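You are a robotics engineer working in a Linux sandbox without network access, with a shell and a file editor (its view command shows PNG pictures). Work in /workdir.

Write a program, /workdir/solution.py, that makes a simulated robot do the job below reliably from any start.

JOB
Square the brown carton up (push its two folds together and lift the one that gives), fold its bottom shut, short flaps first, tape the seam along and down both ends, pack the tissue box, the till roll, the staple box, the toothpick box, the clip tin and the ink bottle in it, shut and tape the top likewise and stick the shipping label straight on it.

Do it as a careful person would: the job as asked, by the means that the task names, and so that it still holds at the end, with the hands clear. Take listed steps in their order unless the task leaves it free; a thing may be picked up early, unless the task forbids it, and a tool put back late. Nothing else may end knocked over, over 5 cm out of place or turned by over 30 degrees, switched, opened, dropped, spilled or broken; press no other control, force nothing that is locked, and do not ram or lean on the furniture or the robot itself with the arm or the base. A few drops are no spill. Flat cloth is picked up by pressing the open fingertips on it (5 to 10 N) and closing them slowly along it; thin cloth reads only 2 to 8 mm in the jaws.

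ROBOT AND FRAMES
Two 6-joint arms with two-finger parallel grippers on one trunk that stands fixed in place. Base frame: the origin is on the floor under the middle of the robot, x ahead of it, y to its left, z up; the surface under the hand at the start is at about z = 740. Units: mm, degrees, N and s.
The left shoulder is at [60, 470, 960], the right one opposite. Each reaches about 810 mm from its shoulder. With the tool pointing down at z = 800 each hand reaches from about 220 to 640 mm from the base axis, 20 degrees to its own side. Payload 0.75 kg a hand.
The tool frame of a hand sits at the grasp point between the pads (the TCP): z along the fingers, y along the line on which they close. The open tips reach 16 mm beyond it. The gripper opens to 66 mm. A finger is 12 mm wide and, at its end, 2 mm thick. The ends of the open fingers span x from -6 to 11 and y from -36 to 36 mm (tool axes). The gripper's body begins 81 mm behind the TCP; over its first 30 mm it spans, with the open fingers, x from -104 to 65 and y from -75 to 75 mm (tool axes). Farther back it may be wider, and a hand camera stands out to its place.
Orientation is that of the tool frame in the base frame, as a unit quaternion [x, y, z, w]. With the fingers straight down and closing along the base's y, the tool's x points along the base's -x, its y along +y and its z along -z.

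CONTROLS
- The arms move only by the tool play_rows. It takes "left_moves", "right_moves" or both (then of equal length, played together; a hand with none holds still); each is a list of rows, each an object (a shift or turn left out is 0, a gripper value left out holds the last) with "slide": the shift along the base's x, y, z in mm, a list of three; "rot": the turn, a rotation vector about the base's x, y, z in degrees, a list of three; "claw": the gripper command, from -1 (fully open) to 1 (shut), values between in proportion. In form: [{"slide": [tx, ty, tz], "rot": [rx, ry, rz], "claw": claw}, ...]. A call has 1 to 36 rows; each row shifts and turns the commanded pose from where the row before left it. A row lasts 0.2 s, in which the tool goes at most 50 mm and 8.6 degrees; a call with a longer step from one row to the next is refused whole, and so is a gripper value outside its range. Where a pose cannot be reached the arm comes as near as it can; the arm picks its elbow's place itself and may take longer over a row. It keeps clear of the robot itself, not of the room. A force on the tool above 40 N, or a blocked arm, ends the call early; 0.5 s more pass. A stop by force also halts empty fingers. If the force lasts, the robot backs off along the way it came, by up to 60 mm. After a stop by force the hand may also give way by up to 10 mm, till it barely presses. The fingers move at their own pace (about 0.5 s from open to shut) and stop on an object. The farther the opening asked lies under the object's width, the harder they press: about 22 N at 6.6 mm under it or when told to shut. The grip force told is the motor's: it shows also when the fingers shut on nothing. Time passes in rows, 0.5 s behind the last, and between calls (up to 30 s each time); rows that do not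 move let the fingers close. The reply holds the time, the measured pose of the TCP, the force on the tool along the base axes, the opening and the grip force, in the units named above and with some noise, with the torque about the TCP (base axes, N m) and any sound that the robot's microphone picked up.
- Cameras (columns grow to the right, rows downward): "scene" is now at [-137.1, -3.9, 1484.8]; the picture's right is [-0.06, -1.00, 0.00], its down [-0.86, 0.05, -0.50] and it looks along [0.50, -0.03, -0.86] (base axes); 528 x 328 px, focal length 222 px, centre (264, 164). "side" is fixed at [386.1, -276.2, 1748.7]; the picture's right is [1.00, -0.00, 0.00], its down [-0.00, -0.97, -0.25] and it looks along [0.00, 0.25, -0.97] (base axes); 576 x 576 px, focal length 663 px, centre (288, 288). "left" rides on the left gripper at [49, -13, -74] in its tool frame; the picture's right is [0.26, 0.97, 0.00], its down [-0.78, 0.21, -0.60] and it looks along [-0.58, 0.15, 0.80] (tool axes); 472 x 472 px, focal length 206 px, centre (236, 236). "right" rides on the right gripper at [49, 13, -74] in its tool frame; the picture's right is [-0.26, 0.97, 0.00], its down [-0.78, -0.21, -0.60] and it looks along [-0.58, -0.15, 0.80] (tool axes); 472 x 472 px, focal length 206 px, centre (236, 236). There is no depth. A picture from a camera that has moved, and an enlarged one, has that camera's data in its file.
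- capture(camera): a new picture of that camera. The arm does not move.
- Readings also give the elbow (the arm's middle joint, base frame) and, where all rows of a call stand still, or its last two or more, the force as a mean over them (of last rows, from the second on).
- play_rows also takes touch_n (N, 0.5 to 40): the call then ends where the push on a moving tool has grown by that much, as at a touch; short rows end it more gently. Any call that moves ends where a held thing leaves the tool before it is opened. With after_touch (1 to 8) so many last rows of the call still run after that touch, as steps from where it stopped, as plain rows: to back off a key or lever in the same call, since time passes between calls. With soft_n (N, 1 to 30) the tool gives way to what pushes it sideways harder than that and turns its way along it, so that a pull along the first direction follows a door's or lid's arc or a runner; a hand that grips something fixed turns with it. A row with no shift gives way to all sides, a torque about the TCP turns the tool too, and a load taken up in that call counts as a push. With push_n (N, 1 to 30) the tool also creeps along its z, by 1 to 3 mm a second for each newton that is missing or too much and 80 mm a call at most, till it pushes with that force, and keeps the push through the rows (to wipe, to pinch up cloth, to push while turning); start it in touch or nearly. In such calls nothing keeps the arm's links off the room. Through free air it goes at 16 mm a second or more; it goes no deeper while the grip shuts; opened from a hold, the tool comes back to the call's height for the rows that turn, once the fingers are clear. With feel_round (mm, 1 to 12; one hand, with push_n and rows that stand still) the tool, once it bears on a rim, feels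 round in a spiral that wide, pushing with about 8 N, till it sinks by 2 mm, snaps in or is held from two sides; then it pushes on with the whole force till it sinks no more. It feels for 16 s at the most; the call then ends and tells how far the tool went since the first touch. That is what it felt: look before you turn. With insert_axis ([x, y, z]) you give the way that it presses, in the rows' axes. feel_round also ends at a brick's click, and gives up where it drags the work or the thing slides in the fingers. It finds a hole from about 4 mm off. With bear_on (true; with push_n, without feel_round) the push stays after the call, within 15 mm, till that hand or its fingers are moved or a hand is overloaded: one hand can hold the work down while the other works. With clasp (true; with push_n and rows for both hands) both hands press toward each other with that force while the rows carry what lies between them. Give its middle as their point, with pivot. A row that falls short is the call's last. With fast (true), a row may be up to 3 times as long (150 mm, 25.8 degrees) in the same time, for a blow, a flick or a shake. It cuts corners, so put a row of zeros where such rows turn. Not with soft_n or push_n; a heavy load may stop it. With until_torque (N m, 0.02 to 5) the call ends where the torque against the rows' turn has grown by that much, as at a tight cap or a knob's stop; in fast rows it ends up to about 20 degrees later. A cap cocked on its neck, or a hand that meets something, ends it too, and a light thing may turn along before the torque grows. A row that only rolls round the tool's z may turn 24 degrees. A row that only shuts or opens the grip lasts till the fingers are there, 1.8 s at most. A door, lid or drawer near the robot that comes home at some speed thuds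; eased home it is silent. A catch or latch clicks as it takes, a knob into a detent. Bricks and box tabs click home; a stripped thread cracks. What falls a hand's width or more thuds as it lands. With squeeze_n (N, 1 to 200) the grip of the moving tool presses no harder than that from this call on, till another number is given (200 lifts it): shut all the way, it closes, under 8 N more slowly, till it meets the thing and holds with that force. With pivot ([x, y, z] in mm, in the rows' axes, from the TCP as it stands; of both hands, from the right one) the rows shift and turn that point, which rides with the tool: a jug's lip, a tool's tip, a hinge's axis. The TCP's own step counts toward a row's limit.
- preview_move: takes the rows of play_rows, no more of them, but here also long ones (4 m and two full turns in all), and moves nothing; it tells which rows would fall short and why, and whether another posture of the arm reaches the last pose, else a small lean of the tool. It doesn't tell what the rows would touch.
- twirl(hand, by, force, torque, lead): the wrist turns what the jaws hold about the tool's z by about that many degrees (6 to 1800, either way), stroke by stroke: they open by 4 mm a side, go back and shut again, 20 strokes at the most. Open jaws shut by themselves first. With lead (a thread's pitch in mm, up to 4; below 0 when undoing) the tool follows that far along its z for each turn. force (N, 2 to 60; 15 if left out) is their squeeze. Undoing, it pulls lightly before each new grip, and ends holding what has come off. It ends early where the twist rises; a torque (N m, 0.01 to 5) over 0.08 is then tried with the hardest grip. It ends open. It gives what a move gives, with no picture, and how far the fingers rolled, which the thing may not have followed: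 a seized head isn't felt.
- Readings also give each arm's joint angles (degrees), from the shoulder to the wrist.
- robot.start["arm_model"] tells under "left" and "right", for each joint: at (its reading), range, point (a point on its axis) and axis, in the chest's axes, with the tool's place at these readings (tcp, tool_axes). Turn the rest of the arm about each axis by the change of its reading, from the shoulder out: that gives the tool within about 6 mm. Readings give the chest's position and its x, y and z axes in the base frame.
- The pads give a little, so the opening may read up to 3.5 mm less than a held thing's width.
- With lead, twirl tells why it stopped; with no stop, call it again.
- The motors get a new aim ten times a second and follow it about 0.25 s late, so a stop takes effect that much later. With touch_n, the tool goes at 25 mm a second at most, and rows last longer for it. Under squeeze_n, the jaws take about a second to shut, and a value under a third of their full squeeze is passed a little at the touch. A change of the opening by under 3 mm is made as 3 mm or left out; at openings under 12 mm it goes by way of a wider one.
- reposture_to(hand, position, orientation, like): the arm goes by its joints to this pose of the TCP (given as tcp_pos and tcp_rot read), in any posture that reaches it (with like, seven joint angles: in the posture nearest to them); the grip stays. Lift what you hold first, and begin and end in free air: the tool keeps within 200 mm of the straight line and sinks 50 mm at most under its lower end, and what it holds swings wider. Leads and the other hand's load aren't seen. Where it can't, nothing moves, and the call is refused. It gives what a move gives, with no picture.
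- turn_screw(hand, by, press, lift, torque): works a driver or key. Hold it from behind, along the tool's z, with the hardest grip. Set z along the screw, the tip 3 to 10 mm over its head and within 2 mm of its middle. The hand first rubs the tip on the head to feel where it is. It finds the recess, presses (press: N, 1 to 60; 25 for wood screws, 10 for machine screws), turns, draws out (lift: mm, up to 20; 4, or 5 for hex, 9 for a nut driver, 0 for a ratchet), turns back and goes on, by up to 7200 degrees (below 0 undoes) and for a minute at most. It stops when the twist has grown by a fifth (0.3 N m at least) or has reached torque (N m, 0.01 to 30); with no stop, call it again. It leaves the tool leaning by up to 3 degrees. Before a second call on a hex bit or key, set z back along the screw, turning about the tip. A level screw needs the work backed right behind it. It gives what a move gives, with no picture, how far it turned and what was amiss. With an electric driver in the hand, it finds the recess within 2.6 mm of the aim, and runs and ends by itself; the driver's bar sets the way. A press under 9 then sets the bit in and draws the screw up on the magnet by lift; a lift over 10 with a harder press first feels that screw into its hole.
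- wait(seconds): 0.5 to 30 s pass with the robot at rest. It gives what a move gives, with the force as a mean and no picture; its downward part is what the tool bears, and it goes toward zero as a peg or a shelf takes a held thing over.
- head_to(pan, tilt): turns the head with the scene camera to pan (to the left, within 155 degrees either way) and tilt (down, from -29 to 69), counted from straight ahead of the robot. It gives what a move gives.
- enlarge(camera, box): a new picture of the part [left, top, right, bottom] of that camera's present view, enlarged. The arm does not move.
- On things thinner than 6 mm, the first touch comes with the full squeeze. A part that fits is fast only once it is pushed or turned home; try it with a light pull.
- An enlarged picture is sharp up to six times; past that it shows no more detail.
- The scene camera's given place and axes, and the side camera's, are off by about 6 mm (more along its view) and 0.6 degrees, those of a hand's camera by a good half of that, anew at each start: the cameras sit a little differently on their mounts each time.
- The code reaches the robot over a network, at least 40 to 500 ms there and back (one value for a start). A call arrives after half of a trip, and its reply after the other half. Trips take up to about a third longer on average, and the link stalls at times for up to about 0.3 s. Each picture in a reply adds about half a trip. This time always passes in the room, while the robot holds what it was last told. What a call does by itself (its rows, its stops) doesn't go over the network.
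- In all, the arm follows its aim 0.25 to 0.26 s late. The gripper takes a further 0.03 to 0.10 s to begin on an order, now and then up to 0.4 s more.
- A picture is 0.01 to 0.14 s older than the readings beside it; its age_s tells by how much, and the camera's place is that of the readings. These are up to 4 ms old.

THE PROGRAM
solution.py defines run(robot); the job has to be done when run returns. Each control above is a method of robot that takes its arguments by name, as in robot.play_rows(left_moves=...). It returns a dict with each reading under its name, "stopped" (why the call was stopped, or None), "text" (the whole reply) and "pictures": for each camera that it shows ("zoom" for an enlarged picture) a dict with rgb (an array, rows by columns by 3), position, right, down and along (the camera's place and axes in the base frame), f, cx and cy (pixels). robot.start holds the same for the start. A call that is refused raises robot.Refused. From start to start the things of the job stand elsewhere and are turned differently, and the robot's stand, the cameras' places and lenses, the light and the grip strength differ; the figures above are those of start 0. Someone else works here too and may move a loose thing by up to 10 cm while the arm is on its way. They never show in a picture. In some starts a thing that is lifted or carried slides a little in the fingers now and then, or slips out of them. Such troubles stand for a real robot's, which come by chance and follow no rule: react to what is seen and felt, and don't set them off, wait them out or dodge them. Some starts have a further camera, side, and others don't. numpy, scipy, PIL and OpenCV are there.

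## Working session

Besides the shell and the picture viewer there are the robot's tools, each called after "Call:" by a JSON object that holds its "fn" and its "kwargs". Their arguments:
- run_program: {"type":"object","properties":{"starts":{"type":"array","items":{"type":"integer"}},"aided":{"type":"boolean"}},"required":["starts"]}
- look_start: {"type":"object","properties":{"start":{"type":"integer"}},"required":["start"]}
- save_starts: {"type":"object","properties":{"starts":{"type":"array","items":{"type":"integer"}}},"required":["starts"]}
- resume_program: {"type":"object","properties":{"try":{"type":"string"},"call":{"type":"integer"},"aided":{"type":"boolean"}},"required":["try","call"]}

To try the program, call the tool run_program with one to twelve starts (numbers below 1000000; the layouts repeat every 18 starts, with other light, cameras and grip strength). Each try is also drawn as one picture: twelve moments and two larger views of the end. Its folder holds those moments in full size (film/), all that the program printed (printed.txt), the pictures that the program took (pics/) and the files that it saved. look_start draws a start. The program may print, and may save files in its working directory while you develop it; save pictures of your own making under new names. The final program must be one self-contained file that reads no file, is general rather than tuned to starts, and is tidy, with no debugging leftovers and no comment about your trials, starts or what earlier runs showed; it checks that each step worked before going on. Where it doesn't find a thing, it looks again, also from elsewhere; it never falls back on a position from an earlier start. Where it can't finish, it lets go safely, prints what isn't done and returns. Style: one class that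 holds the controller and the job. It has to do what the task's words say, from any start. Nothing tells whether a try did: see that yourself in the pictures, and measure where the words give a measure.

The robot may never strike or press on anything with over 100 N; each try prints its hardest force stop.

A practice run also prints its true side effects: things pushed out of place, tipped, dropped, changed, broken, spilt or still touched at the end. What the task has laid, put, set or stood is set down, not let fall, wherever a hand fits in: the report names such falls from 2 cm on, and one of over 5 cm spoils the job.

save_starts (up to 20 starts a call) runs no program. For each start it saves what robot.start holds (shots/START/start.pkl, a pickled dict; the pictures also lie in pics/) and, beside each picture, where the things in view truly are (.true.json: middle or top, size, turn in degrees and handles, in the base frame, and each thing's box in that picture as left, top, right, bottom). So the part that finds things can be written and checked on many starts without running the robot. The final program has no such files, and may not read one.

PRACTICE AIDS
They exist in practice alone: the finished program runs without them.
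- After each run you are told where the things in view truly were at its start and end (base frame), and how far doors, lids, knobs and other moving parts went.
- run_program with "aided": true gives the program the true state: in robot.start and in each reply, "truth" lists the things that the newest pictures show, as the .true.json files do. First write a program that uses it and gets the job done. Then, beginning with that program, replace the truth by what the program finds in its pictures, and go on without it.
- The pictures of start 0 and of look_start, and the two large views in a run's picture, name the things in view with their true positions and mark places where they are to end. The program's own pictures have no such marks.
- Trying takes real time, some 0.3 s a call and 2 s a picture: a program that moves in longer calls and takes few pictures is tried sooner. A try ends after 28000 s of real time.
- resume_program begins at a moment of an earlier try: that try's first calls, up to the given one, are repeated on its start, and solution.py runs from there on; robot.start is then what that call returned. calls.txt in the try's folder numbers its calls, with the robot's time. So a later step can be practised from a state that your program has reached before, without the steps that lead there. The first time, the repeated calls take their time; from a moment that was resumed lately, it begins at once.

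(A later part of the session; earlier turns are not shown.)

```bash
cd /workdir; cat src/6_fold.py src/7_tape.py
```

```text
    # ---- folding the flaps ----

    def on_top(self, along, across, up=0.0):
        """A point counted from the middle of the carton's shut top."""
        return self.box.middle + self.box.R @ vec(along, across, HINGE[FRONT] + BOARD + up)

    def behind_flap(self, k, along, out, fold):
        p, F = on_flap(self.box, k, along, out, fold)
        return p - 3 * F[:, 1]

    def expect(self, *upper):
        self.box = self.box._replace(upper=upper)
        self.things["carton"] = panels(self.box) + [b for name in self.packed for b in good_blocks(self.forms[name], *self.berth(name))]

    def bend(self, k, folds, place):
        """Pinches a flap, slides the carton by it to a place and leads the flap through some folds."""
        box, ways = self.box._replace(middle=vec(*place[:2], self.box.middle[2]), R=Rz(place[2]), corner=90.0), []
        for along, slant, flip in product((-20, 0, 20), range(-40, 41, 8), (1, -1)):
            poses = [pinching(self.box, k, along, out, slant, flip) for out in (95, 55)]
            poses += [pinching(box, k, along, 55, slant, flip, fold) for fold in folds]
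            poses.append(pinching(box, k, along, 95, slant, flip, folds[-1]))
            ways.append((abs(along) / 10 + abs(slant) / 8, poses, poses))
        poses = self.choose("right", "a flap", ways, opening=8, touching=("carton",), least=-6)
        self.go("right", poses[0], 36)
        self.settle("right", within=3)
        self.make_sure("carton", self.find_box)
        self.move("right", *poses[1], step=15)
        way_out = poses[0]
        if self.pinch_flap("right"):
            way_out = poses[-1]
            self.follow({"right": poses[2:-1]}, step=10)
            self.box = folded(box, k, folds[-1])
        self.release_flap("right", 24)
        self.move("right", *way_out, step=15)
        self.find_box()

    def crease(self):
        """Bends the short flaps in between the long ones, which holds the carton square."""
        for k in (LEFT, RIGHT) * 3:
            if self.box.upper[k] < 14 and max(self.box.lower) < 45:
                with suppress(Moved):
                    self.bend(k, (15, 35, 56, 28), self.work_place())

    def drag(self, place):
        """Presses the folded flaps down and slides the carton by them to a place."""
        folds = self.box.upper
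        self.go("right", self.astride(0, 80), 66)
        self.press_flaps(0)
        self.box = self.box._replace(middle=vec(*place[:2], self.box.middle[2]))
        self.press_flaps(0)
        self.ease()
        self.move("right", *self.astride(0, 80), step=12)
        self.expect(*folds)
        self.find_box()

    def bring(self, best):
        """Slides the standing carton to its place for some work, unless it is there."""
        for _ in range(4):
            place, k = self.work_place(best), LEFT if self.box.upper[LEFT] < 75 else BACK
            off = measures(self.box)[:3] - place
            with suppress(Moved, NoWay):
                if self.box.upper[BACK] < 38 and norm(off * (1, 1, 3)) > (22 if k == LEFT else 45):
                    self.bend(k, [self.box.upper[k]], place)
                elif norm(off[:2]) > 35:
                    self.drag(place)

    def fold_short_flaps(self):
        """Each hand folds a short flap; the right hand's open jaws then hold both down."""
        (u, v, _), now = self.box.R.T, self.box.upper
        self.point = {h: vec(0, 0, TIP) for h in HANDS}
        self.box = self.box._replace(corner=90.0)
        self.expect(now[FRONT], 106, now[BACK], 106)
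        right = [tip_at(self.behind_flap(RIGHT, 14, 58 + fold / 8, fold), axes(-Z, -u), (0, -34, TIP))
                 for fold in (now[RIGHT] - 14, *np.maximum(now[RIGHT], (30, 55, 64, 72, 78, 92, 104)))]
        ways = []
        for tilt, off, flip in product((35, 40, 45, 50), (0, 10, 20), (1, -1)):
            poses = [tip_at(self.behind_flap(LEFT, -14, 60 - fold / 5.5, fold), Rz(off) @ leaning(u, tilt, flip * v))
                     for fold in (now[LEFT] - 14, *np.maximum(now[LEFT], (30, 58, 80, 95, 106, 106, 106)))]
            ways.append((tilt / 3 + off / 3, poses, poses))
        left = self.choose("left", "the left short flap", ways, opening=16, touching=("carton",), least=-3,
                           others=[self.inverse("right", *pose) for pose in right])
        self.expect(*now)
        self.go("right", moved(right[0], 50 * Z), 66)
        self.go("left", backed(left[0], 30), 16)
        self.make_sure("carton", self.find_box)
        self.follow({"left": left[:1], "right": right[:1]}, step=15)
        self.settle(*HANDS, within=2.5)
        self.follow({"left": left[1:], "right": right[1:]}, step=8)
        self.expect(now[FRONT], 104, now[BACK], 104)
        self.shift("left", 60 * Z - 70 * u, step=15)
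        self.find_box()

    def fold_near_flap(self):
        """The left hand pinches the near flap and holds it bent over the short ones."""
        now, ways = self.box.upper, []
        self.expect(90, 90, now[BACK], 90)
        for slant, along, flip in product((54, 58, 62, 66, 70), (-55, -65), (1, -1)):
            poses = [pinching(self.box, FRONT, along - 20, 100, slant, flip, now[FRONT])]
            poses += [pinching(self.box, FRONT, along, 55, slant, flip, fold) for fold in np.linspace(now[FRONT], 58, 5)]
            ways.append((abs(slant - 58) / 3, poses[1:], poses))
        poses = self.choose("left", "the near long flap", ways, opening=4, touching=("carton",), least=-3)
        self.expect(*now)
        self.go("left", poses[0], 30)
        self.settle("left", within=2.5)
        self.move("left", *poses[1], step=12)
        if not self.pinch_flap("left"):
            raise Moved("the fingers miss the near long flap")
        self.push["left"] = self.box.R @ (0, 2, -6)
        self.follow({"left": poses[2:]}, step=8)
        self.expect(58, 88, now[BACK], 88)

    def astride(self, along, up):
        """The pose of the right hand with a fingertip over each long flap."""
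        return tip_at(self.on_top(along, 0, up), self.box.R @ leaning(-X, 20, Y))

    def press_flaps(self, along):
        self.push["right"] = -12 * Z
        self.move("right", *self.astride(along, 2), step=8)
        self.expect(90, 90, 90, 90)

    def fold_far_flap(self):
        """The right hand draws the far flap over, takes the near one from the left hand and presses both down."""
        def behind(fold):
            return tip_at(self.behind_flap(BACK, 15, 68, fold), self.astride(0, 0)[1], (0, 34, TIP))

        self.shift("right", self.box.R @ (15, 0, 125))
        self.find_box()
        start = behind(self.box.upper[BACK] - 14)
        self.go("right", moved(start, 40 * Z), 66)
        self.move("right", *start)
        for fold in (25, 45, 64, 66, 68, 70):
            self.push = {"left": self.box.R @ (0, 4.5, -4), "right": self.box.R @ (0, -3.5 * cos(fold), -5 * sin(fold))}
            self.follow({"left": [self.goal["left"]], "right": [behind(fold)]}, step=8)
            self.box = folded(self.box, BACK, fold - 6)
            self.find_box(flaps=[BACK])
            if self.box.upper[BACK] > 54:
                self.ease("left")
                self.release_flap("left", 16)
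                self.move("left", *backed(self.goal["left"], 80), step=15)
                self.press_flaps(-15)
                self.ease()
                self.move("right", *self.astride(-15, 80), step=12)
                return
        raise Moved("the carton slides away under the far long flap")

    def let_go(self):
        """Opens the hands and takes them out of the way."""
        self.ease()
        for h in HANDS:
            if self.opening(h) < 16:
                self.release_flap(h, 24)
            self.park(h)

    def shut(self):
        for _ in range(5):
            with suppress(Moved):
                if self.box.upper[LEFT] < 75:
                    self.crease()
                    self.bring(FOLDING_PLACE)
                    self.fold_short_flaps()
                else:
                    self.bring(TAPING_PLACE)
                self.fold_near_flap()
                self.fold_far_flap()
            near, right, far, left = self.box.upper
            self.expect(near / 2, right, far / 2, left)
            self.let_go()
            self.find_box(flaps=(BACK, LEFT, RIGHT))
            if self.box.upper[BACK] > 38 and self.box.upper[LEFT] > 75:
                return
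        raise Trouble("the flaps do not stay folded")

    # ---- taping ----

    def taping(self, along, across, up, lean):
        """The gun's pose with its roller at a place by the seam and its handle leaning ahead."""
        u, v, _ = self.box.R.T
        R = axes(v, Z * sin(lean) - u * cos(lean))
        return self.on_top(along, across, up) - R @ ROLLER, R

    def hold_flap(self):
        """The left hand holds the near flap down, out of the gun's way; tells at what angle to hold the gun."""
        self.go("right", self.astride(55, 80), 66)
        self.settle("right", within=3)
        self.make_sure("carton", self.find_box)
        self.press_flaps(55)
        self.find_box()
        guns = [self.taping(*step[:4]) for step in sum(sum(TAPING, ()), PASSING) + CUTTING[:4]]
        ways = [(-angle / 4, [holding_gun(*gun, angle, 15) for gun in guns], angle) for angle in range(-55, -19, 5)]
        angle = self.choose("right", "tape the seam", ways, touching=("carton",), others=[PARK], opening=22)
        beside = [self.posture["right"]] + [self.inverse("right", *holding_gun(*gun, angle, 15)) for gun in guns[::2]]
        self.things["taping"], ways = [block for gun in guns for block in gun_blocks(*gun)], []
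        self.things["taping"] += [(R, middle, half + 38) for R, middle, half in self.things["trunk"]]
        for off, tilt, roll in product(range(20, 71, 10), range(40, 66, 5), range(0, 360, 15)):
            pose = tip_at(self.on_top(-30, -54, 3), self.box.R @ Rz(off) @ leaning(X, tilt, Y) @ Rz(roll))
            if abs(pose[1][2, 1]) < cos(tilt) - 0.08:
                ways.append((off / 10 + tilt / 5, [pose] * len(beside), pose))
        pose = self.choose("left", "hold the carton", ways, want=15, opening=6, touching=("carton",), others=beside)
        del self.things["taping"]
        self.go("left", moved(pose, 30 * Z), 6)
        self.settle("left", within=2)
        self.move("left", *pose, step=8)
        self.push["left"] = -13 * Z
        self.stay("left")
        self.leave_seam("right")
        if norm(self.pose("left")[0] - pose[0]) > 15:
            raise Moved("the left hand has slipped off the carton")
        return angle

    def leave_seam(self, h):
        if self.push[h].any():
            self.ease(h)
            self.move(h, *backed(moved(self.goal[h], 25 * Z), 30))

    def raising(self, place, tilts, *grasp):
        """The tool poses that hold the lying gun by its handle and raise it on its nose."""
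        p, R = self.lying_gun(*place)
        return [holding_gun(p + R @ (NOSE - Ry(rise) @ NOSE), R @ Ry(rise), 90 - rise - tilt, *grasp)
                for rise, tilt in zip(range(0, 61, 10), np.linspace(*tilts, 7))]

    def carry_gun(self, p, R):
        """Takes the tool to have this pose in the gun's axes."""
        self.held["right"], self.point["right"] = carried(GUN_BALLS, -p @ R, R.T), (ROLLER - p) @ R
        self.load["right"], self.grasp = (GUN_WEIGHT * Z, (GUN_MIDDLE - p) @ R), (p, R)

    def holding(self, p, G, give=0.0):
        """The tool pose that has the held gun at p, G, if it gives by some degrees in the jaws."""
        return p + G @ (GRIP + Rz(give) @ (self.grasp[0] - GRIP)), G @ Rz(give) @ self.grasp[1]

    def pinch(self):
        """Where the jaws hold the gun, in its axes, and the fingers' angle to its handle."""
        return self.grasp[0] + 3 * self.grasp[1][:, 2], -heading(self.grasp[1][::2, 2])

    def find_grasp(self):
        """Looks how the gun sits in the hand."""
        (tcp, R), (p, S) = self.pose("right"), self.grasp

        def gun(x):
            G = R @ S.T @ turn(x[3:])
            return tcp + R @ S.T @ (GRIP - p) + G @ (x[:3] - GRIP), G

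        view = self.zoom(gun(np.zeros(6))[0], 150)
        for guesses in (np.outer((-4, 0, 4), np.eye(6)[5]), product((-20, 0, 20), [0], [0], (-14, 0, 14), range(-30, 31, 10), [0])):
            quality, x, _ = self.locate("tape gun", view, lambda x: posed(GUN, *gun(x)), guesses, (4, 3, 3, 3, 3, 2))
            if quality > 0.45:
                p, G = gun(x)
                return self.carry_gun((tcp - p) @ G, G.T @ R)
        raise Trouble("the tape gun is not in the hand")

    def hang_gun(self, tilts, angle=0):
        """Tilts the hand step by step till the gun's weight has swung it to an angle to the fingers."""
        ways = []
        for x, spin in product((400, 460, 520), (0, 20, 35, 50)):
            poses = [(vec(x, np.clip(self.gun[1], -560, -480), 1080), Rz(spin) @ leaning(X, tilt, Y)) for tilt in tilts]
            ways.append((spin / 10 + norm(poses[0][0] - self.goal["right"][0]) / 20, poses, poses))
        for tilt, pose in zip(tilts, self.choose("right", "hang the gun", ways, touching=("table", "gun board", "sheet"))):
            self.move("right", *pose, step=15, swing=3)
            at, now = self.pinch()
            self.carry_gun(*tip_at(at, Ry(np.clip(now + tilt, -30, 30) - now - tilt) @ self.grasp[1], (0, 0, 3)))
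            self.find_grasp()
            if self.pinch()[1] < angle + 2:
                break

    def take_gun(self, angle):
        if "tape gun" not in self.things:
            self.park("right")
        self.find_gun()
        ways = []
        for tilts in product((0, 10, 20), (15, 30)):
            poses = self.raising(self.gun, tilts)
            poses.append(moved(poses[-1], (-30, 0, 70)))
            ways.append((sum(tilts) / 5, poses, poses))
        poses = self.choose("right", "the tape gun", ways, opening=60, touching=("tape gun", "table", "gun board"))
        self.go("right", backed(poses[0], 50), 60)
        self.settle("right", within=3)
        self.make_sure("tape gun", self.find_gun)
        self.move("right", *poses[0], step=12)
        self.settle("right")
        if not 17 < self.grip("right", 0, 200) < 26:
            self.grip("right", 60)
            self.move("right", *backed(poses[0], 70))
            raise Moved("the fingers miss the tape gun's handle")
        del self.things["tape gun"]
        self.carry_gun(*holding_gun(np.zeros(3), np.eye(3), 15))
        self.follow({"right": poses[1:]}, step=14)
        self.hang_gun(range(18 - angle, 49 - angle, 5), angle)
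        self.hang_gun([-angle])

    def put_gun_back(self):
        self.hang_gun([-15])
        (ahead, _, high), angle = self.pinch()[0] - GRIP, self.pinch()[1]
        poses = self.raising(self.gun_home, (10, 30 - angle), -ahead, high - 7)[::-1]
        self.move("right", *moved(poses[0], 25 * Z), step=15, swing=3)
        self.settle("right", within=3)
        self.unload("right")
        self.follow({"right": poses}, step=10, swing=3, hold=1)
        self.grip("right", 60)
        self.move("right", *backed(poses[-1], 70), step=15)

    def reaching(self, along, across, up, lean):
        """As taping, but the handle leans farther ahead where the arm would be stretched."""
        while lean < 40 and slack(self.inverse("right", *self.holding(*self.taping(along, across, up, lean)))) < 8:
            lean += 2
        return self.taping(along, across, up, lean)

    def pass_gun(self, steps):
        self.follow({"right": [self.holding(*self.reaching(*step)) for step in steps]}, step=18)

    def roll(self, along, across, up, lean, ahead=0, down=0):
        """Rolls the gun to a place, pushing ahead or down, and looks where it has got to; tells what was heard."""
        push, (p, G) = vec(ahead, 0, -down), self.reaching(along, across, up, lean)
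        self.push["right"], give = self.box.R @ push, -ahead * cos(lean - 8) * 1.6
        more = 90 - heading(self.grasp[1][:, 1]) if self.give and not give else give - self.give
        pose = self.holding(p + self.box.R @ (self.felt * (push != 0) + self.steer), G, more)
        if self.move("right", *pose, step=5 if push.any() else 8, swing=1.2 if push.any() else 2):
            raise Moved("the tape gun was stopped")
        heard = str(self.last.get("heard"))
        behind = (pose[0] + pose[1] @ self.point["right"] - self.tip("right")) @ self.box.R - self.steer
        self.steer, self.give = np.clip(self.steer + 0.6 * behind * (push == 0), -35, 35), give
        self.find_grasp()
        off = (self.tip("right") - self.on_top(along, across, up)) @ self.box.R * (push != 0)
        if norm(off) > 25:
            raise Moved("the roller has slipped off the carton")
        self.felt = np.clip(off, -8, 8)
        return heard

    def lay_tape(self, steps):
        """Rolls the gun along. Where no tape is heard to unroll, it presses as hard as the grip bears and tries to either side."""
        def unrolls(step, firm, aside):
            return "rip" in self.roll(*np.multiply(step, (1, 1, 1, 1, firm, firm)) + (0, aside, 0, 0, 0, 0))

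        laid, firm = steps[0][:3] if unrolls(steps[0], 0.55, 0) else np.inf, 1
        for step in steps:
            for harder, aside in ((0, 0), (0.3, 0), (0.3, 0), (0, 5), (0, -5)):
                strain = math.degrees(math.acos(self.grasp[1][1, 1]))
                firm = np.clip(firm + (harder if strain < 7 else -0.15 * (strain > 8.5)), 0.6, 1.6)
                laid = step[:3] if unrolls(step, firm, aside) else laid
                if norm(np.subtract(step[:3], laid)) < 24:
                    break
            if norm(np.subtract(step[:3], laid)) > 45:
                raise Moved("no tape comes off the gun")

    def tape_seam(self):
        """Rolls the tape up the left end, along the seam and down the right end, and cuts it."""
        self.go("right", self.holding(*self.taping(*PASSING[0])))
        for steps in (PASSING[1:3], PASSING[3:]):
            self.settle("right", within=2)
            self.find_grasp()
            self.pass_gun(steps)
        self.settle("right", within=1)
        self.find_grasp()
        self.felt, self.steer, self.give = np.zeros(3), np.zeros(3), 0
        for free, laying in TAPING:
            for step in free + free[-1:] * 3:
                if norm(self.tip("right") - self.on_top(*step[:3])) > 3.5:
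                    self.roll(*step)
            self.lay_tape(laying)
        for step in CUTTING:
            if self.roll(*step).endswith("snap"):
                break
        self.expect(90, 90, 90, 90)

    def lift_gun(self):
        """Takes the gun off the carton and past its right end."""
        along = (self.tip("right") - self.box.middle) @ self.box.R[:, 0]
        self.ease("right")
        if along > LONG:
            self.follow({"right": [moved(self.goal["right"], self.box.R @ by) for by in ((35, 0, 10), (80, 0, 60))]})
        else:
            self.pass_gun(PASSING[-2::-1] if along < -LONG else ((along, 0, 80, 15), PASSING[0]))

    def tape_contrast(self, view, marks):
        """How much the strip on which the tape belongs differs from the card beside it, at each of some marks."""
        across = np.array(marks)[:, None] + np.outer(range(-40, 41, 2), self.box.R[:, 1])
        shades = np.log(sample(view.rgb, project(view, across)) + 3)
        return np.linalg.norm(shades[:, 12:29].mean(1) - shades[:, np.r_[:5, -5:0]].mean(1), axis=1)

    def bare_length(self):
        """How many mm of the seam and of the ends' upper parts show no tape."""
        seam = [self.on_top(along, 0) for along in range(-100, 101, 2)]
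        contrasts = [self.tape_contrast(self.zoom(self.on_top(0, 0), 130), seam)]
        for h in HANDS:
            end = [self.on_top(side(h) * (LONG + BOARD), 0, -down) for down in range(12, 47, 2)]
            contrasts.append(self.tape_contrast(self.glance(h, self.on_top(side(h) * 220, -40, 90), end[-1]), end))
            self.park(h)
        return 2 * (np.concatenate(contrasts) < 0.07).sum()

    def tape(self):
        for _ in range(4):
            self.bring(TAPING_PLACE)
            with suppress(Moved, Trouble):
                self.attempt(self.take_gun, self.hold_flap())
                self.find_box(self.box._replace(upper=(90, 90, 52, 90)))
                self.tape_seam()
            if len(self.held["right"]):
                with suppress(Moved):
                    self.lift_gun()
                    self.leave_seam("left")
                    self.put_gun_back()
            self.leave_seam("left")
            self.park(*HANDS)
            self.find_gun()
            self.find_box(self.box._replace(upper=(50, 90, 50, 90)))
            if self.box.upper[BACK] > 65 and self.bare_length() < 10:
                return
        raise Trouble("the tape does not stay on the seam")
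```

```bash
cd /workdir; cat src/8_pack.py; cat src/dev.py; cat b.sh full.py s.sh
```

```text
    # ---- turning the carton over and packing it ----

    def lay_down(self):
        """Clasps the carton's ends and rolls it onto its back wall; the left fingertips are the pivot."""
        box, frames, paths = self.box, [], {}
        for roll, lift in ((0, 0), (0, 18), *((roll, 22) for roll in range(15, 91, 15)), (90, 0)):
            middle = box.middle + np.maximum(0, (420, self.gun[1] + 322, 0) - box.middle) * roll / 90
            frames.append((vec(*middle[:2], TABLE + 131 * cos(roll) + 84 * sin(roll) + lift), box.R @ Rx(-roll)))
        for h, opening, rolls in (("left", 0, (0, -20)), ("right", 48, (-6, 4))):
            out, ways = side(h) * X, []
            for roll, lean in product(rolls, (78, 84)):
                R = Rx(roll) @ leaning(-out, lean, -side(h) * Y)
                poses = [tip_at(middle + B @ (out * (LONG + BOARD + 1) + (0, -45, 10)), (B if opening else box.R) @ R)
                         for middle, B in frames]
                poses = [backed(poses[0], 20), *poses, backed(poses[-1], 20)]
                ways.append((-lean, poses, poses))
            del self.things["carton"]
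            paths[h] = self.choose(h, "clasp the carton", ways, opening=opening)
            self.expect(*box.upper)
            self.go(h, paths[h][0], opening)
        self.settle(*HANDS, within=2)
        self.make_sure("carton", self.find_box)
        self.follow({h: paths[h][1:2] for h in HANDS}, step=6)
        self.push = {h: -side(h) * box.R[:, 0] * 8 for h in HANDS}
        self.stay(*HANDS)
        self.follow({h: paths[h][2:-1] for h in HANDS}, step=10, swing=4, hold=1)
        self.ease()
        self.follow({h: paths[h][-1:] for h in HANDS}, step=8)
        self.box = Box(frames[-1][0], box.R @ Rx(90), lower=(90,) * 4)
        self.expect(0, 0, 0, 0)
        self.park(*HANDS)
        self.find_box(box)

    def turn_over(self):
        for _ in range(4):
            with suppress(Moved):
                self.lay_down()
            if lies(self.box):
                return self.stand_at(PACKING_PLACE)
        raise Trouble("the carton does not turn over")

    def grasps(self, name, place, slew=0):
        """A thing's place with each yaw at which the jaws can take it, or slew it round a little, and the cost of that."""
        if is_round(self.forms[name]):
            return [(0, place + (0, 0, spin, 0)) for spin in range(0, 360, 20)]
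        spins = [0] if slew and name == "ink bottle" else (0, 180)
        return [(abs(off) * 2, place + (0, 0, spin + off, 0)) for spin in spins for off in {-slew, 0, slew}]

    def plan_carry(self, h, name, ends, tilts, rise):
        """The places at which a hand takes and leaves one of the goods, and its tilt; the ends are (cost, place)."""
        shape, good, ways = self.things.pop(name), self.forms[name], []
        slew, where = 0.7 * (66 - good.width) * (len(tilts) > 1), dict(want=14, least=3, touching=("table", "goods board"))
        for tilt in tilts:
            takes = [(cost, [take, moved(take, 85 * Z)], place)
                     for cost, place in self.grasps(name, self.goods[name], slew) for take in [taking(good, *place, tilt)]]
            a, start = self.rate(h, takes, opening=min(66, good.width + 26), **where)
            headlong = 40 * (good.tumble[1] > 0 and not rights(good, tilt))
            puts = [(cost + headlong * cos(place[2] - heading(put[0] - shoulder(h))), [moved(put, rise), put], place)
                    for cost, place in ends if a < np.inf for put in [putting(good, *place, tilt)]]
            b, end = self.rate(h, puts, opening=good.width + 9, **where)
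            ways.append((a + b + abs(tilt) / 5 - 200 * rights(good, tilt), start, end, tilt))
        self.things[name] = shape
        cost, *way = min(ways, key=first)
        if cost == np.inf:
            raise NoWay(f"the {h} hand finds no way to carry the {name}")
        return way

    def take(self, h, name, place, tilt):
        """Lifts one of the goods; tells the pose in which it was gripped."""
        good = self.forms[name]
        take, jaws = taking(good, *place, tilt), min(66, good.width + 26)
        self.go(h, moved(take, 60 * Z), jaws)
        self.move(h, *moved(take, (good.depth + 25) * Z), step=15)
        self.doubt[name] += 1
        place = place + self.look_closer(h, name, self.goods[name])
        self.doubt[name] += 1
        take = taking(good, *place, tilt)
        self.move(h, *moved(take, (good.depth + 9) * Z), step=15)
        self.settle(h)
        free = not self.move(h, *take, step=9) and norm(self.pose(h)[0] - take[0]) < 8
        if free:
            self.settle(h, within=2.5, tries=1)
        if not free or abs(self.grip(h, 0, 10) + 1 - good.width) > 5:
            self.grip(h, jaws)
            self.shift(h, 60 * Z, step=15)
            raise Moved(f"the fingers miss the {name}")
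        del self.things[name]
        self.held[h] = carried(good_balls(good, *place), -take[0] @ take[1], take[1].T)
        self.move(h, *moved(take, 85 * Z), step=15)
        return take

    def put(self, h, name, pose, rise):
        self.move(h, *moved(pose, 22 * Z), step=15)
        self.settle(h)
        self.move(h, *pose, step=6)
        self.unload(h)
        width = self.forms[name].width
        arrived = self.opening(h) > width - 8
        self.grip(h, width + 9)
        self.shift(h, rise, step=15)
        if not arrived:
            raise Moved(f"the {name} has slipped out of the hand")
        self.doubt[name] = 0

    def carry(self, h, name, ends, tilts=(-48, -36, -25, -12, 0, 15, 30, 40, 48), rise=70 * Z):
        """Takes one of the goods to the best of some places."""
        start, end, tilt = self.plan_carry(h, name, ends, tilts, rise)
        put, take = putting(self.forms[name], *end, tilt), self.take(h, name, start, tilt)
        try:
            self.go(h, moved(put, rise))
        except Trouble:
            self.go(h, moved(take, 85 * Z))
            self.put(h, name, take, 70 * Z)
            self.note_good(name, start)
            raise
        self.settle(h, within=3)
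        self.put(h, name, put, rise)
        if rights(self.forms[name], tilt):
            self.forms[name] = GOODS[name]
        self.note_good(name, end)

    def pass_on(self, h, name):
        """Sets one of the goods down beside the carton, as the right hand can take it."""
        good, spots = GOODS[name], []
        for along, across in product(range(-170, -261, -15), range(-150, 61, 30)):
            x, y, _ = self.on_top(along, across)
            if x > self.edge + 60 and self.floor_room([(0, 0)], (x, y, 0), name) > good.size[0] / 2 + 15:
                for yaw in range(0, 360, 20):
                    qs = [self.inverse("right", *taking(good, x, y, yaw, TABLE + up, STOWING_TILT)) for up in (0, 85)]
                    if min(map(slack, qs)) > 4:
                        room = self.room("right", qs, 66, ("table", name)).min()
                        spots.append((max(0, 25 - room) ** 2 / 5 + max(0, 20 - slack(qs[0])), vec(x, y, yaw, TABLE)))
        if is_round(good):
            spots = {tuple(spot[:2]): (cost, spot) for cost, spot in sorted(spots, key=first, reverse=True)}.values()
        spins = range(0, 360, 20 if is_round(good) else 180)
        self.carry(h, name, [(cost, spot + (0, 0, spin, 0)) for cost, spot in spots if cost < 80 for spin in spins])

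    def set_aside(self, name, wanted, gap):
        """The left hand takes one of the goods away from another, to the free part of the table."""
        spots = [(x, y) for x, y in product(self.edge + np.arange(110, 330, 30), range(330, 481, 30))
                 if self.floor_room([(0, 0)], (x, y, 0), name) > 55 and self.between(wanted, (x, y)) > gap + 50]
        self.carry("left", name, [(-min(260, self.between(wanted, spot)) / 5, vec(*spot, yaw, TABLE))
                                  for spot in spots for yaw in (-30, 0, 30, 150, 180, 210)])

    def between(self, name, place):
        return norm(self.goods[name][:2] - place[:2])

    def draw_near(self, name):
        """Presses the left fingertips on a far box and draws it toward the arm."""
        (x, y, yaw, foot), (a, b, c), ways = self.goods[name], self.forms[name].size, []
        out = vec(x, y, 0) - shoulder("left")
        C, rim = Rz(heading(out)), border(a / 2, b / 2)
        for aside, tilt in product(range(-45, 46, 15), (36, 44, 52)) if norm(out[:2]) > 590 and c <= b else ():
            spot, by = vec(x, y, foot + c) + C[:, 0] * (b / 2 - 14), -50 * C @ Rz(aside)[:, 0]
            if min(self.floor_room(rim, (x, y, yaw) + by * k, name, "goods board") for k in (0.5, 1, 1.3)) > 2:
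                poses = [tip_at(spot + d, C @ leaning(X, tilt, Y), HEEL) for d in (45 * Z, 0, by, by + 45 * Z)]
                uneven = np.std([self.floor(*(x, y) + by[:2] + Rz(yaw)[:2, :2] @ p) for p in rim])
                ways.append((tilt / 5 + abs(aside) / 10 + 3 * uneven, poses, poses))
        poses = self.choose("left", f"draw the {name}", ways, least=3, opening=6, touching=(name, "goods board", "table"))
        self.go("left", poses[0], 6)
        self.settle("left")
        off = self.look_closer("left", name, self.goods[name])[[0, 1, 3]]
        self.move("left", *moved(poses[1], off), step=8)
        self.push["left"] = -6 * Z - 2 * C[:, 0]
        self.stay("left")
        self.move("left", *moved(poses[2], off), step=6, hold=1)
        self.ease()
        self.move("left", *poses[3])

    def berth(self, name):
        (along, across, yaw), on = GOODS[name].berth, GOODS[name].on
        foot = TABLE + 2 * BOARD + (self.forms[on].size[2] if on else 0)
        return vec(*self.on_top(along, across)[:2], heading(self.box.R[:, 0]) + yaw, foot)

    def stow(self, name):
        if self.forms[name].tumble[1]:
            raise NoWay(f"the {name} has fallen over")
        self.carry("right", name, [(0, self.berth(name))], [STOWING_TILT], Z * (TABLE + 205 - self.berth(name)[3]))
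        self.packed.append(name)
        del self.things[name]

    def pack_next(self):
        """Stows the next of the goods, or else does what brings that nearer."""
        name, *later = (name for name in GOODS if name not in self.packed)
        around = sorted((self.between(name, self.goods[other]), other) for other in later)
        steps = [(self.stow, name), (self.pass_on, "left", name), (self.pass_on, "right", name), (self.draw_near, name)]
        for step, *args in steps + [(self.set_aside, other, name, gap) for gap, other in around if gap < 210]:
            with suppress(NoWay):
                return step(*args)
        raise Trouble(f"no hand reaches the {name}")

    def in_carton(self, name):
        """Whether the right hand sees the colour of one of the goods in the open carton."""
        view = self.glance("right", self.on_top(0, 0, 250), self.box.middle)
        self.park("right")
        places = spots(view, likeness(view, *good_colours(GOODS[name])), TABLE + 40)
        return any((np.abs((p - self.box.middle) @ self.box.R) < (LONG, SHORT, FLAP)).all() for p in places)

    def account_for(self, name):
        """Finds one of the goods that is still to be packed; it may have been upset, or have slipped into the carton."""
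        with suppress(Trouble):
            return self.find_good(name)
        if self.doubt[name] and self.in_carton(name):
            return self.packed.append(name)
        self.doubt[name] = 2
        self.find_good(name)

    def pack(self):
        for _ in range(30):
            self.park(*HANDS)
            self.find_box()
            for name in GOODS.keys() - self.packed:
                self.account_for(name)
            if len(self.packed) == len(GOODS):
                return
            self.bring(PACKING_PLACE)
            with suppress(Moved):
                self.pack_next()
        raise Trouble("the goods do not stay in the fingers")


import builtins, pickle, base64, json, traceback, zlib
np.set_printoptions(precision=1,suppress=True,linewidth=200)
_log=open('log.txt','w')
def print(*a,**k): builtins.print(*a,file=_log,flush=True,**k)
A=vec
I=lambda v:np.round(v).astype(int)
def pack_view(v): return (np.clip(v.rgb+.5,0,255).astype(np.uint8),)+tuple(v[1:])
EDGE=[230,260,230,245,320,240,255,290,260,245,240,270,280,260,235,245,300,240]
LAY=[(420,-77),(485,-79),(441,-155),(462,-31),(518,-66),(490,-182),(452,-121),(503,-135),(492,-126),(449,-75),(480,-128),(516,-139),(506,-128),(510,-205),(451,-81),(455,-93),(538,-184),(493,-114)]
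SIDES=('front','right','back','left')
def true_box(truth,near):
    T={t['name'][13:]:t for t in truth if t['name'].startswith('brown carton')}
    now=lambda n,d=0:T.get(n,{}).get('now',d)
    cs=[now(n,None) for n in('left wall','right wall')]+[180-now('back wall') if 'back wall' in T else None]; cs=[c for c in cs if c is not None]
    corner=np.mean(cs) if cs else 90.
    fl=min(near.lower)>80; up,lo=(tuple(now(f'{k} {e} flap',d) for k in SIDES) for e,d in(('bottom',90*(fl or min(near.upper)>80)),('top',90*(fl and min(near.upper)>80))))
    names=[n for k in SIDES for n in((k+' wall' if k!='front' else ''),k+' bottom flap',k+' top flap')]
    def res(x,R0):
        R=turn(x[3:6])@R0; P=panels(Box(x[:3],R,x[6],up,lo)); o=[[(x[6]-corner)*(3 if cs else .01)]]
        for i,n in enumerate(names):
            if n in T:
                o.append(P[i][1]-T[n]['centre'])
                if 'axis' in T[n]: o.append(60*np.cross(P[i][0][:,0 if i%3 else 2],T[n]['axis']))
        return np.concatenate(o)
    f,R0=min(((least_squares(res,np.r_[near.middle,0,0,0,corner],args=(near.R@M,)),near.R@M) for M in(np.eye(3),Rx(180),Ry(180),Rz(180))),key=lambda c:c[0].cost)
    x=f.x; R=turn(x[3:6])@R0; c=x[6]; sw=lambda a,o:tuple(a[i] for i in o)
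    bs=[Box(x[:3],R,c,up,lo),Box(x[:3],R@Rz(180),c,sw(up,(2,3,0,1)),sw(lo,(2,3,0,1))),Box(x[:3],R@Rx(180),180-c,sw(lo,(2,1,0,3)),sw(up,(2,1,0,3))),Box(x[:3],R@Ry(180),180-c,sw(lo,(0,3,2,1)),sw(up,(0,3,2,1)))]
    return min(bs,key=lambda b:norm(turn_of(b.R@near.R.T)))
class Dev(Packer):
    n=0
    def __init__(s,robot,state=None):
        s.reply=robot.start; s.known={}
        if state:
            s.robot=robot; s.__dict__.update(pickle.loads(zlib.decompress(base64.b64decode(state))))
            s.things.pop('red tape gun',0); s.__dict__.setdefault('gun_home',s.gun); s.__dict__.setdefault('goods',{}); s.__dict__.setdefault('packed',[]); s.__dict__.setdefault('doubt',dict.fromkeys(GOODS,0)); s.forms={k:Good(*v) for k,v in s.__dict__.get('forms',GOODS).items()}
            s.__dict__.setdefault('gains',{'scene':A(1.04,.96,1),'left':A(.99,.97,1.04),'right':A(1,.96,1.05)})
            for a,b in(('gun','tape gun'),('tape gun board','gun board'),('label feeder','label')):
                if a in s.things: s.things[b]=s.things.pop(a)
            s.things.pop('shipping label',0); s.__dict__.setdefault('label',A(577,174,0))
            if len(s.__dict__.get('grasp',''))==3: s.grasp=holding_gun(np.zeros(3),np.eye(3),*s.grasp)
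            if 'box' in s.__dict__: s.box=Box(*s.box)
            if 'wide' in s.__dict__: s.wide=View(*s.wide)
            if 'left_tcp_pos' in robot.start: s.last=robot.start
        else: super().__init__(robot)
        for t in robot.start.get('truth',[]): s.known[t['name']]=t
    def call(s,name,**k):
        r=super().call(name,**k); s.n+=1; s.reply=r
        if r.get('stopped'): print(f'   [{s.n}] STOP',r['stopped'][:110])
        if r.get('heard') and not s.rolling: print(f'   [{s.n}] HEARD',r['heard'])
        for l in r.get('text','').split('\n'):
            if name=='play_rows' and not l.startswith(('clock','left_','right_','chest','head','left joints','right joints','stopped','heard','truth','stops so far')) and l: print(f'   [{s.n}] TEXT',l[:170])
        for t in r.get('truth',[]): s.known[t['name']]=t
        return r
    def save(s,tag=''):
        open(f'ck_{s.n}.pkl','wb').write(s.state()); print('CHECKPOINT',s.n,tag,'t=%.0f'%s.last['clock'])
    def dump(s,tag,**d):
        d={k:pack_view(v) if isinstance(v,View) else v for k,v in d.items()}
        pickle.dump(d|{'truth':s.reply.get('truth'),'known':s.known,'q':{h:s.joints(h) for h in HANDS},'open':{h:s.opening(h) for h in HANDS}},open(f'd_{s.n:04d}_{tag}.pkl','wb'))
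    def need(s,name):
        for c in('scene','left','right','side'):
            if any(t['name']==name for t in s.reply.get('truth',[])): return True
            try: s.call('capture',camera=c)
            except Exception: pass
    def resync(s,h):
        if s.n>60: print(f'[{s.n}] RESYNC',h,s.trim[h]+s.posture[h]-s.joints(h))
        super().resync(h)
    def thing(s,name): return s.known.get(name)
    def cs(s):
        T={t['name']:t for t in s.reply.get('truth',[])}; o=''
        for n in('brown carton','brown carton inside'):
            if n in T: t=T[n]; o+=f"{n[13:15]}{I(t.get('centre',t.get('top')))} yaw={t['yaw']:.0f} tilt={t.get('tilt')} "; break
        for n,t in sorted(T.items()):
            if 'now' in t and abs(t['now']-90)>2.5 and abs(t['now'])>2.5: o+=''.join(w[0].upper() if i==0 else w[0] for i,w in enumerate(n.split()[2:4]))+f"={t['now']:.0f} "
        print('      ',o)
    def ts(s,name):
        t=[t for t in s.reply.get('truth',[]) if t['name']==name]; print('      ',t and {k:v for k,v in t[0].items() if k not in('box','size')})
    def true_grip(s):
        t=[t for t in s.reply.get('truth',[]) if t['name']=='red tape gun']
        if not t: return None
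        p,R=s.pose('right'); c,h=(A(*t[0]['centre'])-p)@R,(A(*t[0]['handles'][0])-p)@R; d=c-h
        a=np.degrees(np.arctan2(-d[0],d[2])); w=np.degrees(np.arcsin(d[1]/norm(d)))-10
        return a,w,h+3.6*unit(d*(1,0,1)),t[0]
    def fresh(s,name): return next((t for t in s.reply.get('truth',[]) if t['name']==name),None)
    def locate(s,name,view,*a,**k):
        r=super().locate(name,view,*a,**k); s.q=s.qq=max(r[0],s.q if s.tries else 0); s.tries+=1; Dev.view=view; Dev.fitted=r; return r
    tries=0; q=0; frame=None
    def qs(s): o=f'q={s.q:.2f}'+(f'x{s.tries}' if s.tries>1 else ''); s.tries=0; return o
    def state(s):
        d={k:v for k,v in s.__dict__.items() if k not in('robot','reply')}|{'last':{k:v for k,v in s.last.items() if k not in('pictures','truth','text')}}
        if 'box' in d: d['box']=tuple(s.box)
        d['forms']={k:tuple(v) for k,v in s.forms.items()}
        if 'wide' in d: d['wide']=(None,)+tuple(s.wide[1:])
        return zlib.compress(pickle.dumps(d))
    def keep(s,tag,st,*a): pickle.dump({'view':pack_view(Dev.view),'state':st,'args':a,'truth':s.reply.get('truth')},open(f'v_{s.n:04d}_{tag}.pkl','wb'))
    def seek(s,name,near,*a):
        st=s.state()
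        try: p=super().seek(name,near,*a)
        finally: s.keep('seek',st,name)
        t=s.fresh({'label':'shipping label','tape gun':'red tape gun'}.get(name,name)); d=norm(p[:2]-near[:2]); q=s.qs()
        if (d>7 and s.n>70) or p[3] or s.q<.37: print(f'[{s.n}]',name,I(p),q,'moved %.0f'%d,t and f"err {I(wrap(p[:3]-A(*t['centre'][:2],t['yaw']),180))} z {t['foot_top_z'][0]:.0f} tilt {t['tilt']}" or '')
        return p
    def find_box(s,*a,**k):
        st,was=s.state(),s.box
        try: super().find_box(*a,**k)
        finally: s.keep('box',st,*map(tuple,a))
        b=s.box; e=''
        if s.fresh('brown carton') or s.fresh('brown carton back wall'):
            t=true_box(s.reply['truth'],b); s.frame=(t.middle,t.R); e=f'err {I(measures(b)-measures(t))} dz {b.middle[2]-t.middle[2]:.0f}'
        d=I(measures(b)-measures(was))[:4]; q=s.qs()
        if abs(d).max()>3 or s.qq<.5 or k: print(f'[{s.n}] box','L' if lies(b) else 'U',I(measures(b)),q,'off',d,e)
    def look_closer(s,h,name,p):
        st=s.state()
        try: d=super().look_closer(h,name,p); q=s.qs(); (norm(d)>7 or s.qq<.4 or len(s.held[h])) and print(f'[{s.n}]','held' if len(s.held[h]) else 'closer',h[0],name[:4],I(d),q); return d
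        except Moved: print(f'[{s.n}] closer',h,name,'MOVED',s.qs()); raise
        finally: s.keep('closer',st,h,name,p)
    def tape_seam(s):
        try: super().tape_seam()
        except Exception as e: print(f'[{s.n}] ABORT',repr(e)); raise
    def make_sure(s,name,f):
        try: super().make_sure(name,f)
        except Moved: print(f'[{s.n}] MOVED',name); raise
    def rel(s):
        G=s.pose('right')[1]@s.grasp[1].T; pin=s.grasp[0]+3*s.grasp[1][:,2]-GRIP; a=-heading(s.grasp[1][::2,2]); o=f"at {I((s.tip('right')-s.on_top(0,0))@s.box.R)} lean {np.degrees(np.arcsin(G[2,1])):.0f} a={a:.0f} pin {I(pin)} wag {I(turn_of(s.grasp[1]@holding_gun(0*Z,np.eye(3),a)[1].T)[::2])} {s.qs()}"
        t=s.fresh('red tape gun')
        if t and s.frame: o+=f" TRUE {I((A(*t['centre'])+G@ROLLER-s.frame[0])@s.frame[1]-54*Z)}"
        return o
    rolling=False
    def find_grasp(s):
        st=s.state()
        try: super().find_grasp()
        finally: s.keep('held',st)
        if not s.rolling: print(f'[{s.n}] grasp',s.rel())
    def roll(s,*a):
        s.rolling=True; o=super().roll(*a); s.rolling=False; print(f'[{s.n}]',*(f'{x:g}' for x in (*a,0,0)[:6]),s.rel(),'st',I(s.steer),o if o!='None' else ''); return o
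    def peek(s,c,P,mm):
        if c=='scene': return s.zoom(A(*P),mm)
        cam=s.mounted(c,View(None,0,0,205.5,A(235.5,235.5))) if c in HANDS else view_of(s.call('capture',camera=c)['pictures'][c])
        size=2*cam.centre+1; half=size*min(.5,cam.f*mm/max(1,(P-cam.p)@cam.R[:,2])/size[1]); at=np.clip(project(cam,A(*P)),half,size-half)
        s.call('enlarge',camera=c,box=[int(b) for b in(*(at-half),*(at+half))])
    def feltf(s,h):
        q=s.joints(h); cmd=inverse(h,*s.aim[h],q-s.zero[h])
        d=cmd+s.zero[h]+sag(h,q)-q-wind_up(h,q,*s.load[h])
        J=np.column_stack([wind_up(h,q,e,s.point[h]) for e in np.eye(3)])
        return np.linalg.lstsq(J/JOINT_FRICTION[:,None],d/JOINT_FRICTION,rcond=None)[0]
    def show(s,tag='',hs=HANDS,C=np.eye(3)):
        o=f'[{s.n}] {tag}'
        for h in hs:
            p,R=s.pose(h); gp,gR=s.goal[h]
            try: f=I(s.feltf(h)@C)
            except Exception: f=None
            o+=f' | {h[0]} e={I((p+R@s.point[h]-gp-gR@s.point[h])@C)} r={norm(turn_of(R@gR.T)):.0f} f={f} op={s.opening(h):.0f}'
        print(o)
    def adjust(s,place,sightings):
        0 and s.dump('cal',place=place,mount=dict(s.mount),sightings=[(c,q,pack_view(v),(r[0][1:],r[1])) for c,q,v,r in sightings])
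        super().adjust(place,sightings); print('views',len(sightings),'flat',s.flat)
    def squeeze(s,place,*a):
        super().squeeze(place,*a)
        if a[0] in(135,): s.show(f'th={a[0]} span={s.span():.0f}',C=Rz(place[2]))
    def prise_open(s,k):
        r=super().prise_open(k); print('prise',k,r,'ground %.1f dent %.0f'%(s.ground,s.__dict__.get('dent',99))); return r
    verbose=False
    def grip(s,h,o,*k):
        if o==12 and s.opening(h)>1: s.show('release',[h])
        r=super().grip(h,o,*k)
        if k==(200,): print(f'[{s.n}] grip',h,r,s.last[h+'_gripper_force'])
        return r
    def follow(s,paths,*a,**k):
        r=super().follow(paths,*a,**k)
        if s.verbose: s.show(hs=list(paths),C=s.box.R); s.cs()
        return r
def checkpointed(*names):
    for nm in names:
        def f(s,*a,_f=getattr(Dev,nm),_n=nm,**k): s.save(_n); return _f(s,*a,**k)
        setattr(Dev,nm,f)
def verbose(*names):
    for nm in names:
        def f(s,*a,_f=getattr(Dev,nm),**k):
            Dev.verbose=True
            try: return _f(s,*a,**k)
            finally: Dev.verbose=False
        setattr(Dev,nm,f)
def after(name,f):
    g=getattr(Dev,name)
    def w(s,*a,**k): r=g(s,*a,**k); f(s); return r
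    setattr(Dev,name,w)
def stepwise(look=None):
    f=Dev.follow
    def g(s,paths,*a,**k):
        for i in range(len(next(iter(paths.values())))):
            r=f(s,{h:p[i:i+1] for h,p in paths.items()},*a,**k)
            if look: look(s)
            if r: return r
    Dev.follow=g

def tape_contrast(s,view,marks):
    c=Packer.tape_contrast(s,view,marks); top=len(marks)>50
    s.digits=('tape' if top else s.digits)+' '+''.join(str(min(9,int(20*x))) for x in c[::5 if top else 2]); s.dump('tape',view=view,marks=marks)
    if s.digits.count(' ')==3: print(f'[{s.n}]',s.digits)
    return c
Dev.tape_contrast=tape_contrast
def check_label(s,place):
    try: Packer.check_label(s,place)
    finally:
        q,x,_=Dev.fitted; print('label q=%.2f'%q,'at',I((A(*x[:2],0)-s.box.middle)@s.box.R)[:2],'yaw %.1f'%wrap(x[2]-heading(s.box.R[:,1]),180))
Dev.check_label=check_label
#!/bin/bash
# b.sh exp.py [checkpoint.pkl]
cd /workdir; cat src/[0-9]*.py src/dev.py > solution.py
if [ -n "$2" ]; then echo "STATE='$(base64 -w0 $2)'" >> solution.py; else echo "STATE=None" >> solution.py; fi
cat $1 >> solution.py
cat >> solution.py <<'EOT'
_run=run
def run(robot):
    try: _run(robot)
    except Exception as e:
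        print('CRASH',repr(e),[(f.name,f.lineno) for f in traceback.extract_tb(e.__traceback__)][2:])
    robot.head_to(pan=120,tilt=-20)
EOT
python3 -m py_compile solution.py
def run(robot):
    b=Dev(robot,STATE)
    S=['get_bearings','square_up','shut','tape','turn_over','pack','shut','tape','label_box']
    for k in range(b.__dict__.get('stage',0),len(S)):
        b.stage=k
        if k: b.save(S[k])
        getattr(b,S[k])()
    b.peek('scene',b.on_top(0,0),130); print('ALL DONE')
#!/bin/bash
# s.sh RUN : short summary of a batch
cd /workdir; for d in runs/$1_*; do echo "== ${d#*start}: $(grep -h -e "tape [0-9]" -e "^label" -e ABORT -e STOP -e CRASH -e "ALL DONE" -e "prise.*False" -e HEARD -e MOVED $d/log.txt | sed 's/stopped in row//; s/: the held thing left.*/ left/; s/tape 9\{21\}/T/; s/^ *//; s/ hand)/)/' | cut -c1-170 | tr '\n' ';')"; done
```

```bash
cd /workdir; cp -r src old/src_run135 2>/dev/null; awk 'length>120{print FILENAME":"FNR": "$0}' src/[0-9]*.py; cat tools/ed.py; python3 -m pyflakes --version; python3 -m pycodestyle --version
```

```text
src/2_shapes.py:135: GUN_BALLS = np.array([(*(REEL + Rz(a)[:, 0] * 30), 29) for a in range(0, 360, 45)] + [(x, -17, 0, 14) for x in (-140, -40)]
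src/2_shapes.py:138: GUN_SOLE = np.array([(*p, -29) for k in range(4) for p in np.linspace(PLATE[k - 1], PLATE[k], 12)] + [(-150, -17, -14.5)]
src/2_shapes.py:142: # The gun's way: the roller's place along, across and over the carton's top, the gun's lean, and its push ahead and down.
src/2_shapes.py:199:     return {"left": tip_at(left, leaning(u, left_tilt, v), TOE), "right": tip_at(right, leaning(-u, right_tilt, -v), TOE)}
src/2_sight.py:82:         ends += [(first + a, first + b) for i in range(n) for a, b in ((i, (i + 1) % n), (n + i, n + (i + 1) % n), (i, n + i))]
src/2_sight.py:162:     keep = shown(view, at) & (np.minimum(a, b) > depth - 1.5) & ((np.abs(a - b) > 2.5) | ((face_a * face_b).sum(1) < 0.8))
src/2_sight.py:172: COLOURS = {"card": (26, 10, 0.22, 0.64, 0.15, 9), "grey": (0, 360, -1, 0.07, 0.35, 1.3), "white": (0, 360, -1, 0.16, 1.2, 9),
src/2_sight.py:183:         within = [(off - np.abs(wrap(h - hue))) / 6, (s - pale) / 0.08, (deep - s) / 0.08, (v - dark) / 0.2, (bright - v) / 0.2]
src/2_sight.py:203:     """The numbers near a guess for which a shape's edges lie on the picture's, how well (0 to 1), and over what length."""
src/2_sight.py:211:         slopes = np.array([((project(view, placed(shape(x + d), marks)) - at) * normal).sum(1) * 100 for d in np.diag(spread / 100)])
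src/2_sight.py:308:         near, far = (np.log(20 + sample(view.rgb, project(view, line + X * (ahead[:, None, None] + d))).mean(2)) for d in (-4, 4))
src/3_motion.py:78:         """A stop sets both arms' commands to where they stand; a hand that was holding still takes up its push again."""
src/3_motion.py:246:             shifts = [-R[:, 2] * 60] + [Z * a + home * b for a, b in ((60, 20), (130, -10), (130, 60), (70, 130), (220, 140))]
src/4_look.py:12:         return self.mounted(camera, view_of(self.call("capture", camera=camera)["pictures"][camera], self.gains.get(camera, 1)))
src/4_look.py:118:         solids = solids_of([b for other, bs in self.things.items() if other not in ("table", "sheet", name) for b in bs])
src/4_look.py:135:                 likely = [p for p in spots(view, tint, resting(*near[:3])[0][2] + marks[0][2]) if self.edge - 20 < p[0] < 790][:6]
src/4_look.py:165:         self.things["label"] = [standing(x, y, self.label[2], (120, 116, FEED - MAT), MAT), standing(*self.label, (76, 114, 1), FEED)]
src/4_look.py:175:         x, y, yaw, k = self.seek(name, self.goods[name], [good_shape(form) for form in forms], self.on_floor, good_colours(good))
src/4_look.py:185:         quality, x, _ = self.locate(name, view, lambda x: at_place(good_solids(good), *x), [place + (0, 0, 0, up) for up in (-5, 0, 5)],
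src/4_look.py:193:         _, place, _ = self.locate(name, view, lambda x: at_place([slab(0, 0, *size, 0, MAT - TABLE)], *x, TABLE), [near],
src/4_look.py:207:                 quality, box, length = max((self.fit_box(view, box, shifts, turns) for box in (self.box, *or_else)), key=first)
src/5_square.py:16:         hands = np.vstack([carried(hand_balls(h, 24), *pose) for h, pose in at_folds(np.zeros(3), *step[:4], 4).items()])
src/5_square.py:20:             qs = [self.inverse(h, *pose) for at in (step, EASING[0], EASING[-1]) for h, pose in at_folds(place, *at[:4]).items()]
src/5_square.py:65:         self.follow({h: [moved(poses[-1], (poses[-1][0] - self.pose(h)[0]) * (1, 1, 0))] for h, poses in paths.items()}, step=6, hold=1)
src/5_square.py:123:         self.follow({"left": [moved(self.goal["left"], 10 * Z - 14 * u)], "right": [moved(self.goal["right"], 60 * u)]}, step=7)
src/5_square.py:163:             rated.append((abs(x - best[0]) + abs(y - best[1]) + 30 * max(0, best[3] - room) + 3 * max(0, self.edge + 115 - x), x, y))
src/6_fold.py:14:         self.things["carton"] = panels(self.box) + [b for name in self.packed for b in good_blocks(self.forms[name], *self.berth(name))]
src/6_fold.py:100:             poses += [pinching(self.box, FRONT, along, 55, slant, flip, fold) for fold in np.linspace(now[FRONT], 58, 5)]
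src/7_tape.py:72:         for guesses in (np.outer((-4, 0, 4), np.eye(6)[5]), product((-20, 0, 20), [0], [0], (-14, 0, 14), range(-30, 31, 10), [0])):
src/7_tape.py:85:         for tilt, pose in zip(tilts, self.choose("right", "hang the gun", ways, touching=("table", "gun board", "sheet"))):
src/7_tape.py:157:         """Rolls the gun along. Where no tape is heard to unroll, it presses as hard as the grip bears and tries to either side."""
src/8_pack.py:44:         """A thing's place with each yaw at which the jaws can take it, or slew it round a little, and the cost of that."""
src/8_pack.py:53:         slew, where = 0.7 * (66 - good.width) * (len(tilts) > 1), dict(want=14, least=3, touching=("table", "goods board"))
src/8_pack.py:56:                      for cost, place in self.grasps(name, self.goods[name], slew) for take in [taking(good, *place, tilt)]]
src/8_pack.py:160:         poses = self.choose("left", f"draw the {name}", ways, least=3, opening=6, touching=(name, "goods board", "table"))
src/8_pack.py:201:         """Finds one of the goods that is still to be packed; it may have been upset, or have slipped into the carton."""
def sub(f,a,b,n=1):
    f='/workdir/src/'+f+'.py'; s=open(f).read(); assert s.count(a)>=1,(f,a); open(f,'w').write(s.replace(a,b) if n==0 else s.replace(a,b,n))
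def cut(f,a,b,new):
    f='/workdir/src/'+f+'.py'; s=open(f).read(); i=s.index(a); j=s.index(b,i+1) if b else len(s); open(f,'w').write(s[:i]+new+s[j:])
python3.13: No module named pyflakes
python3.13: No module named pycodestyle
```

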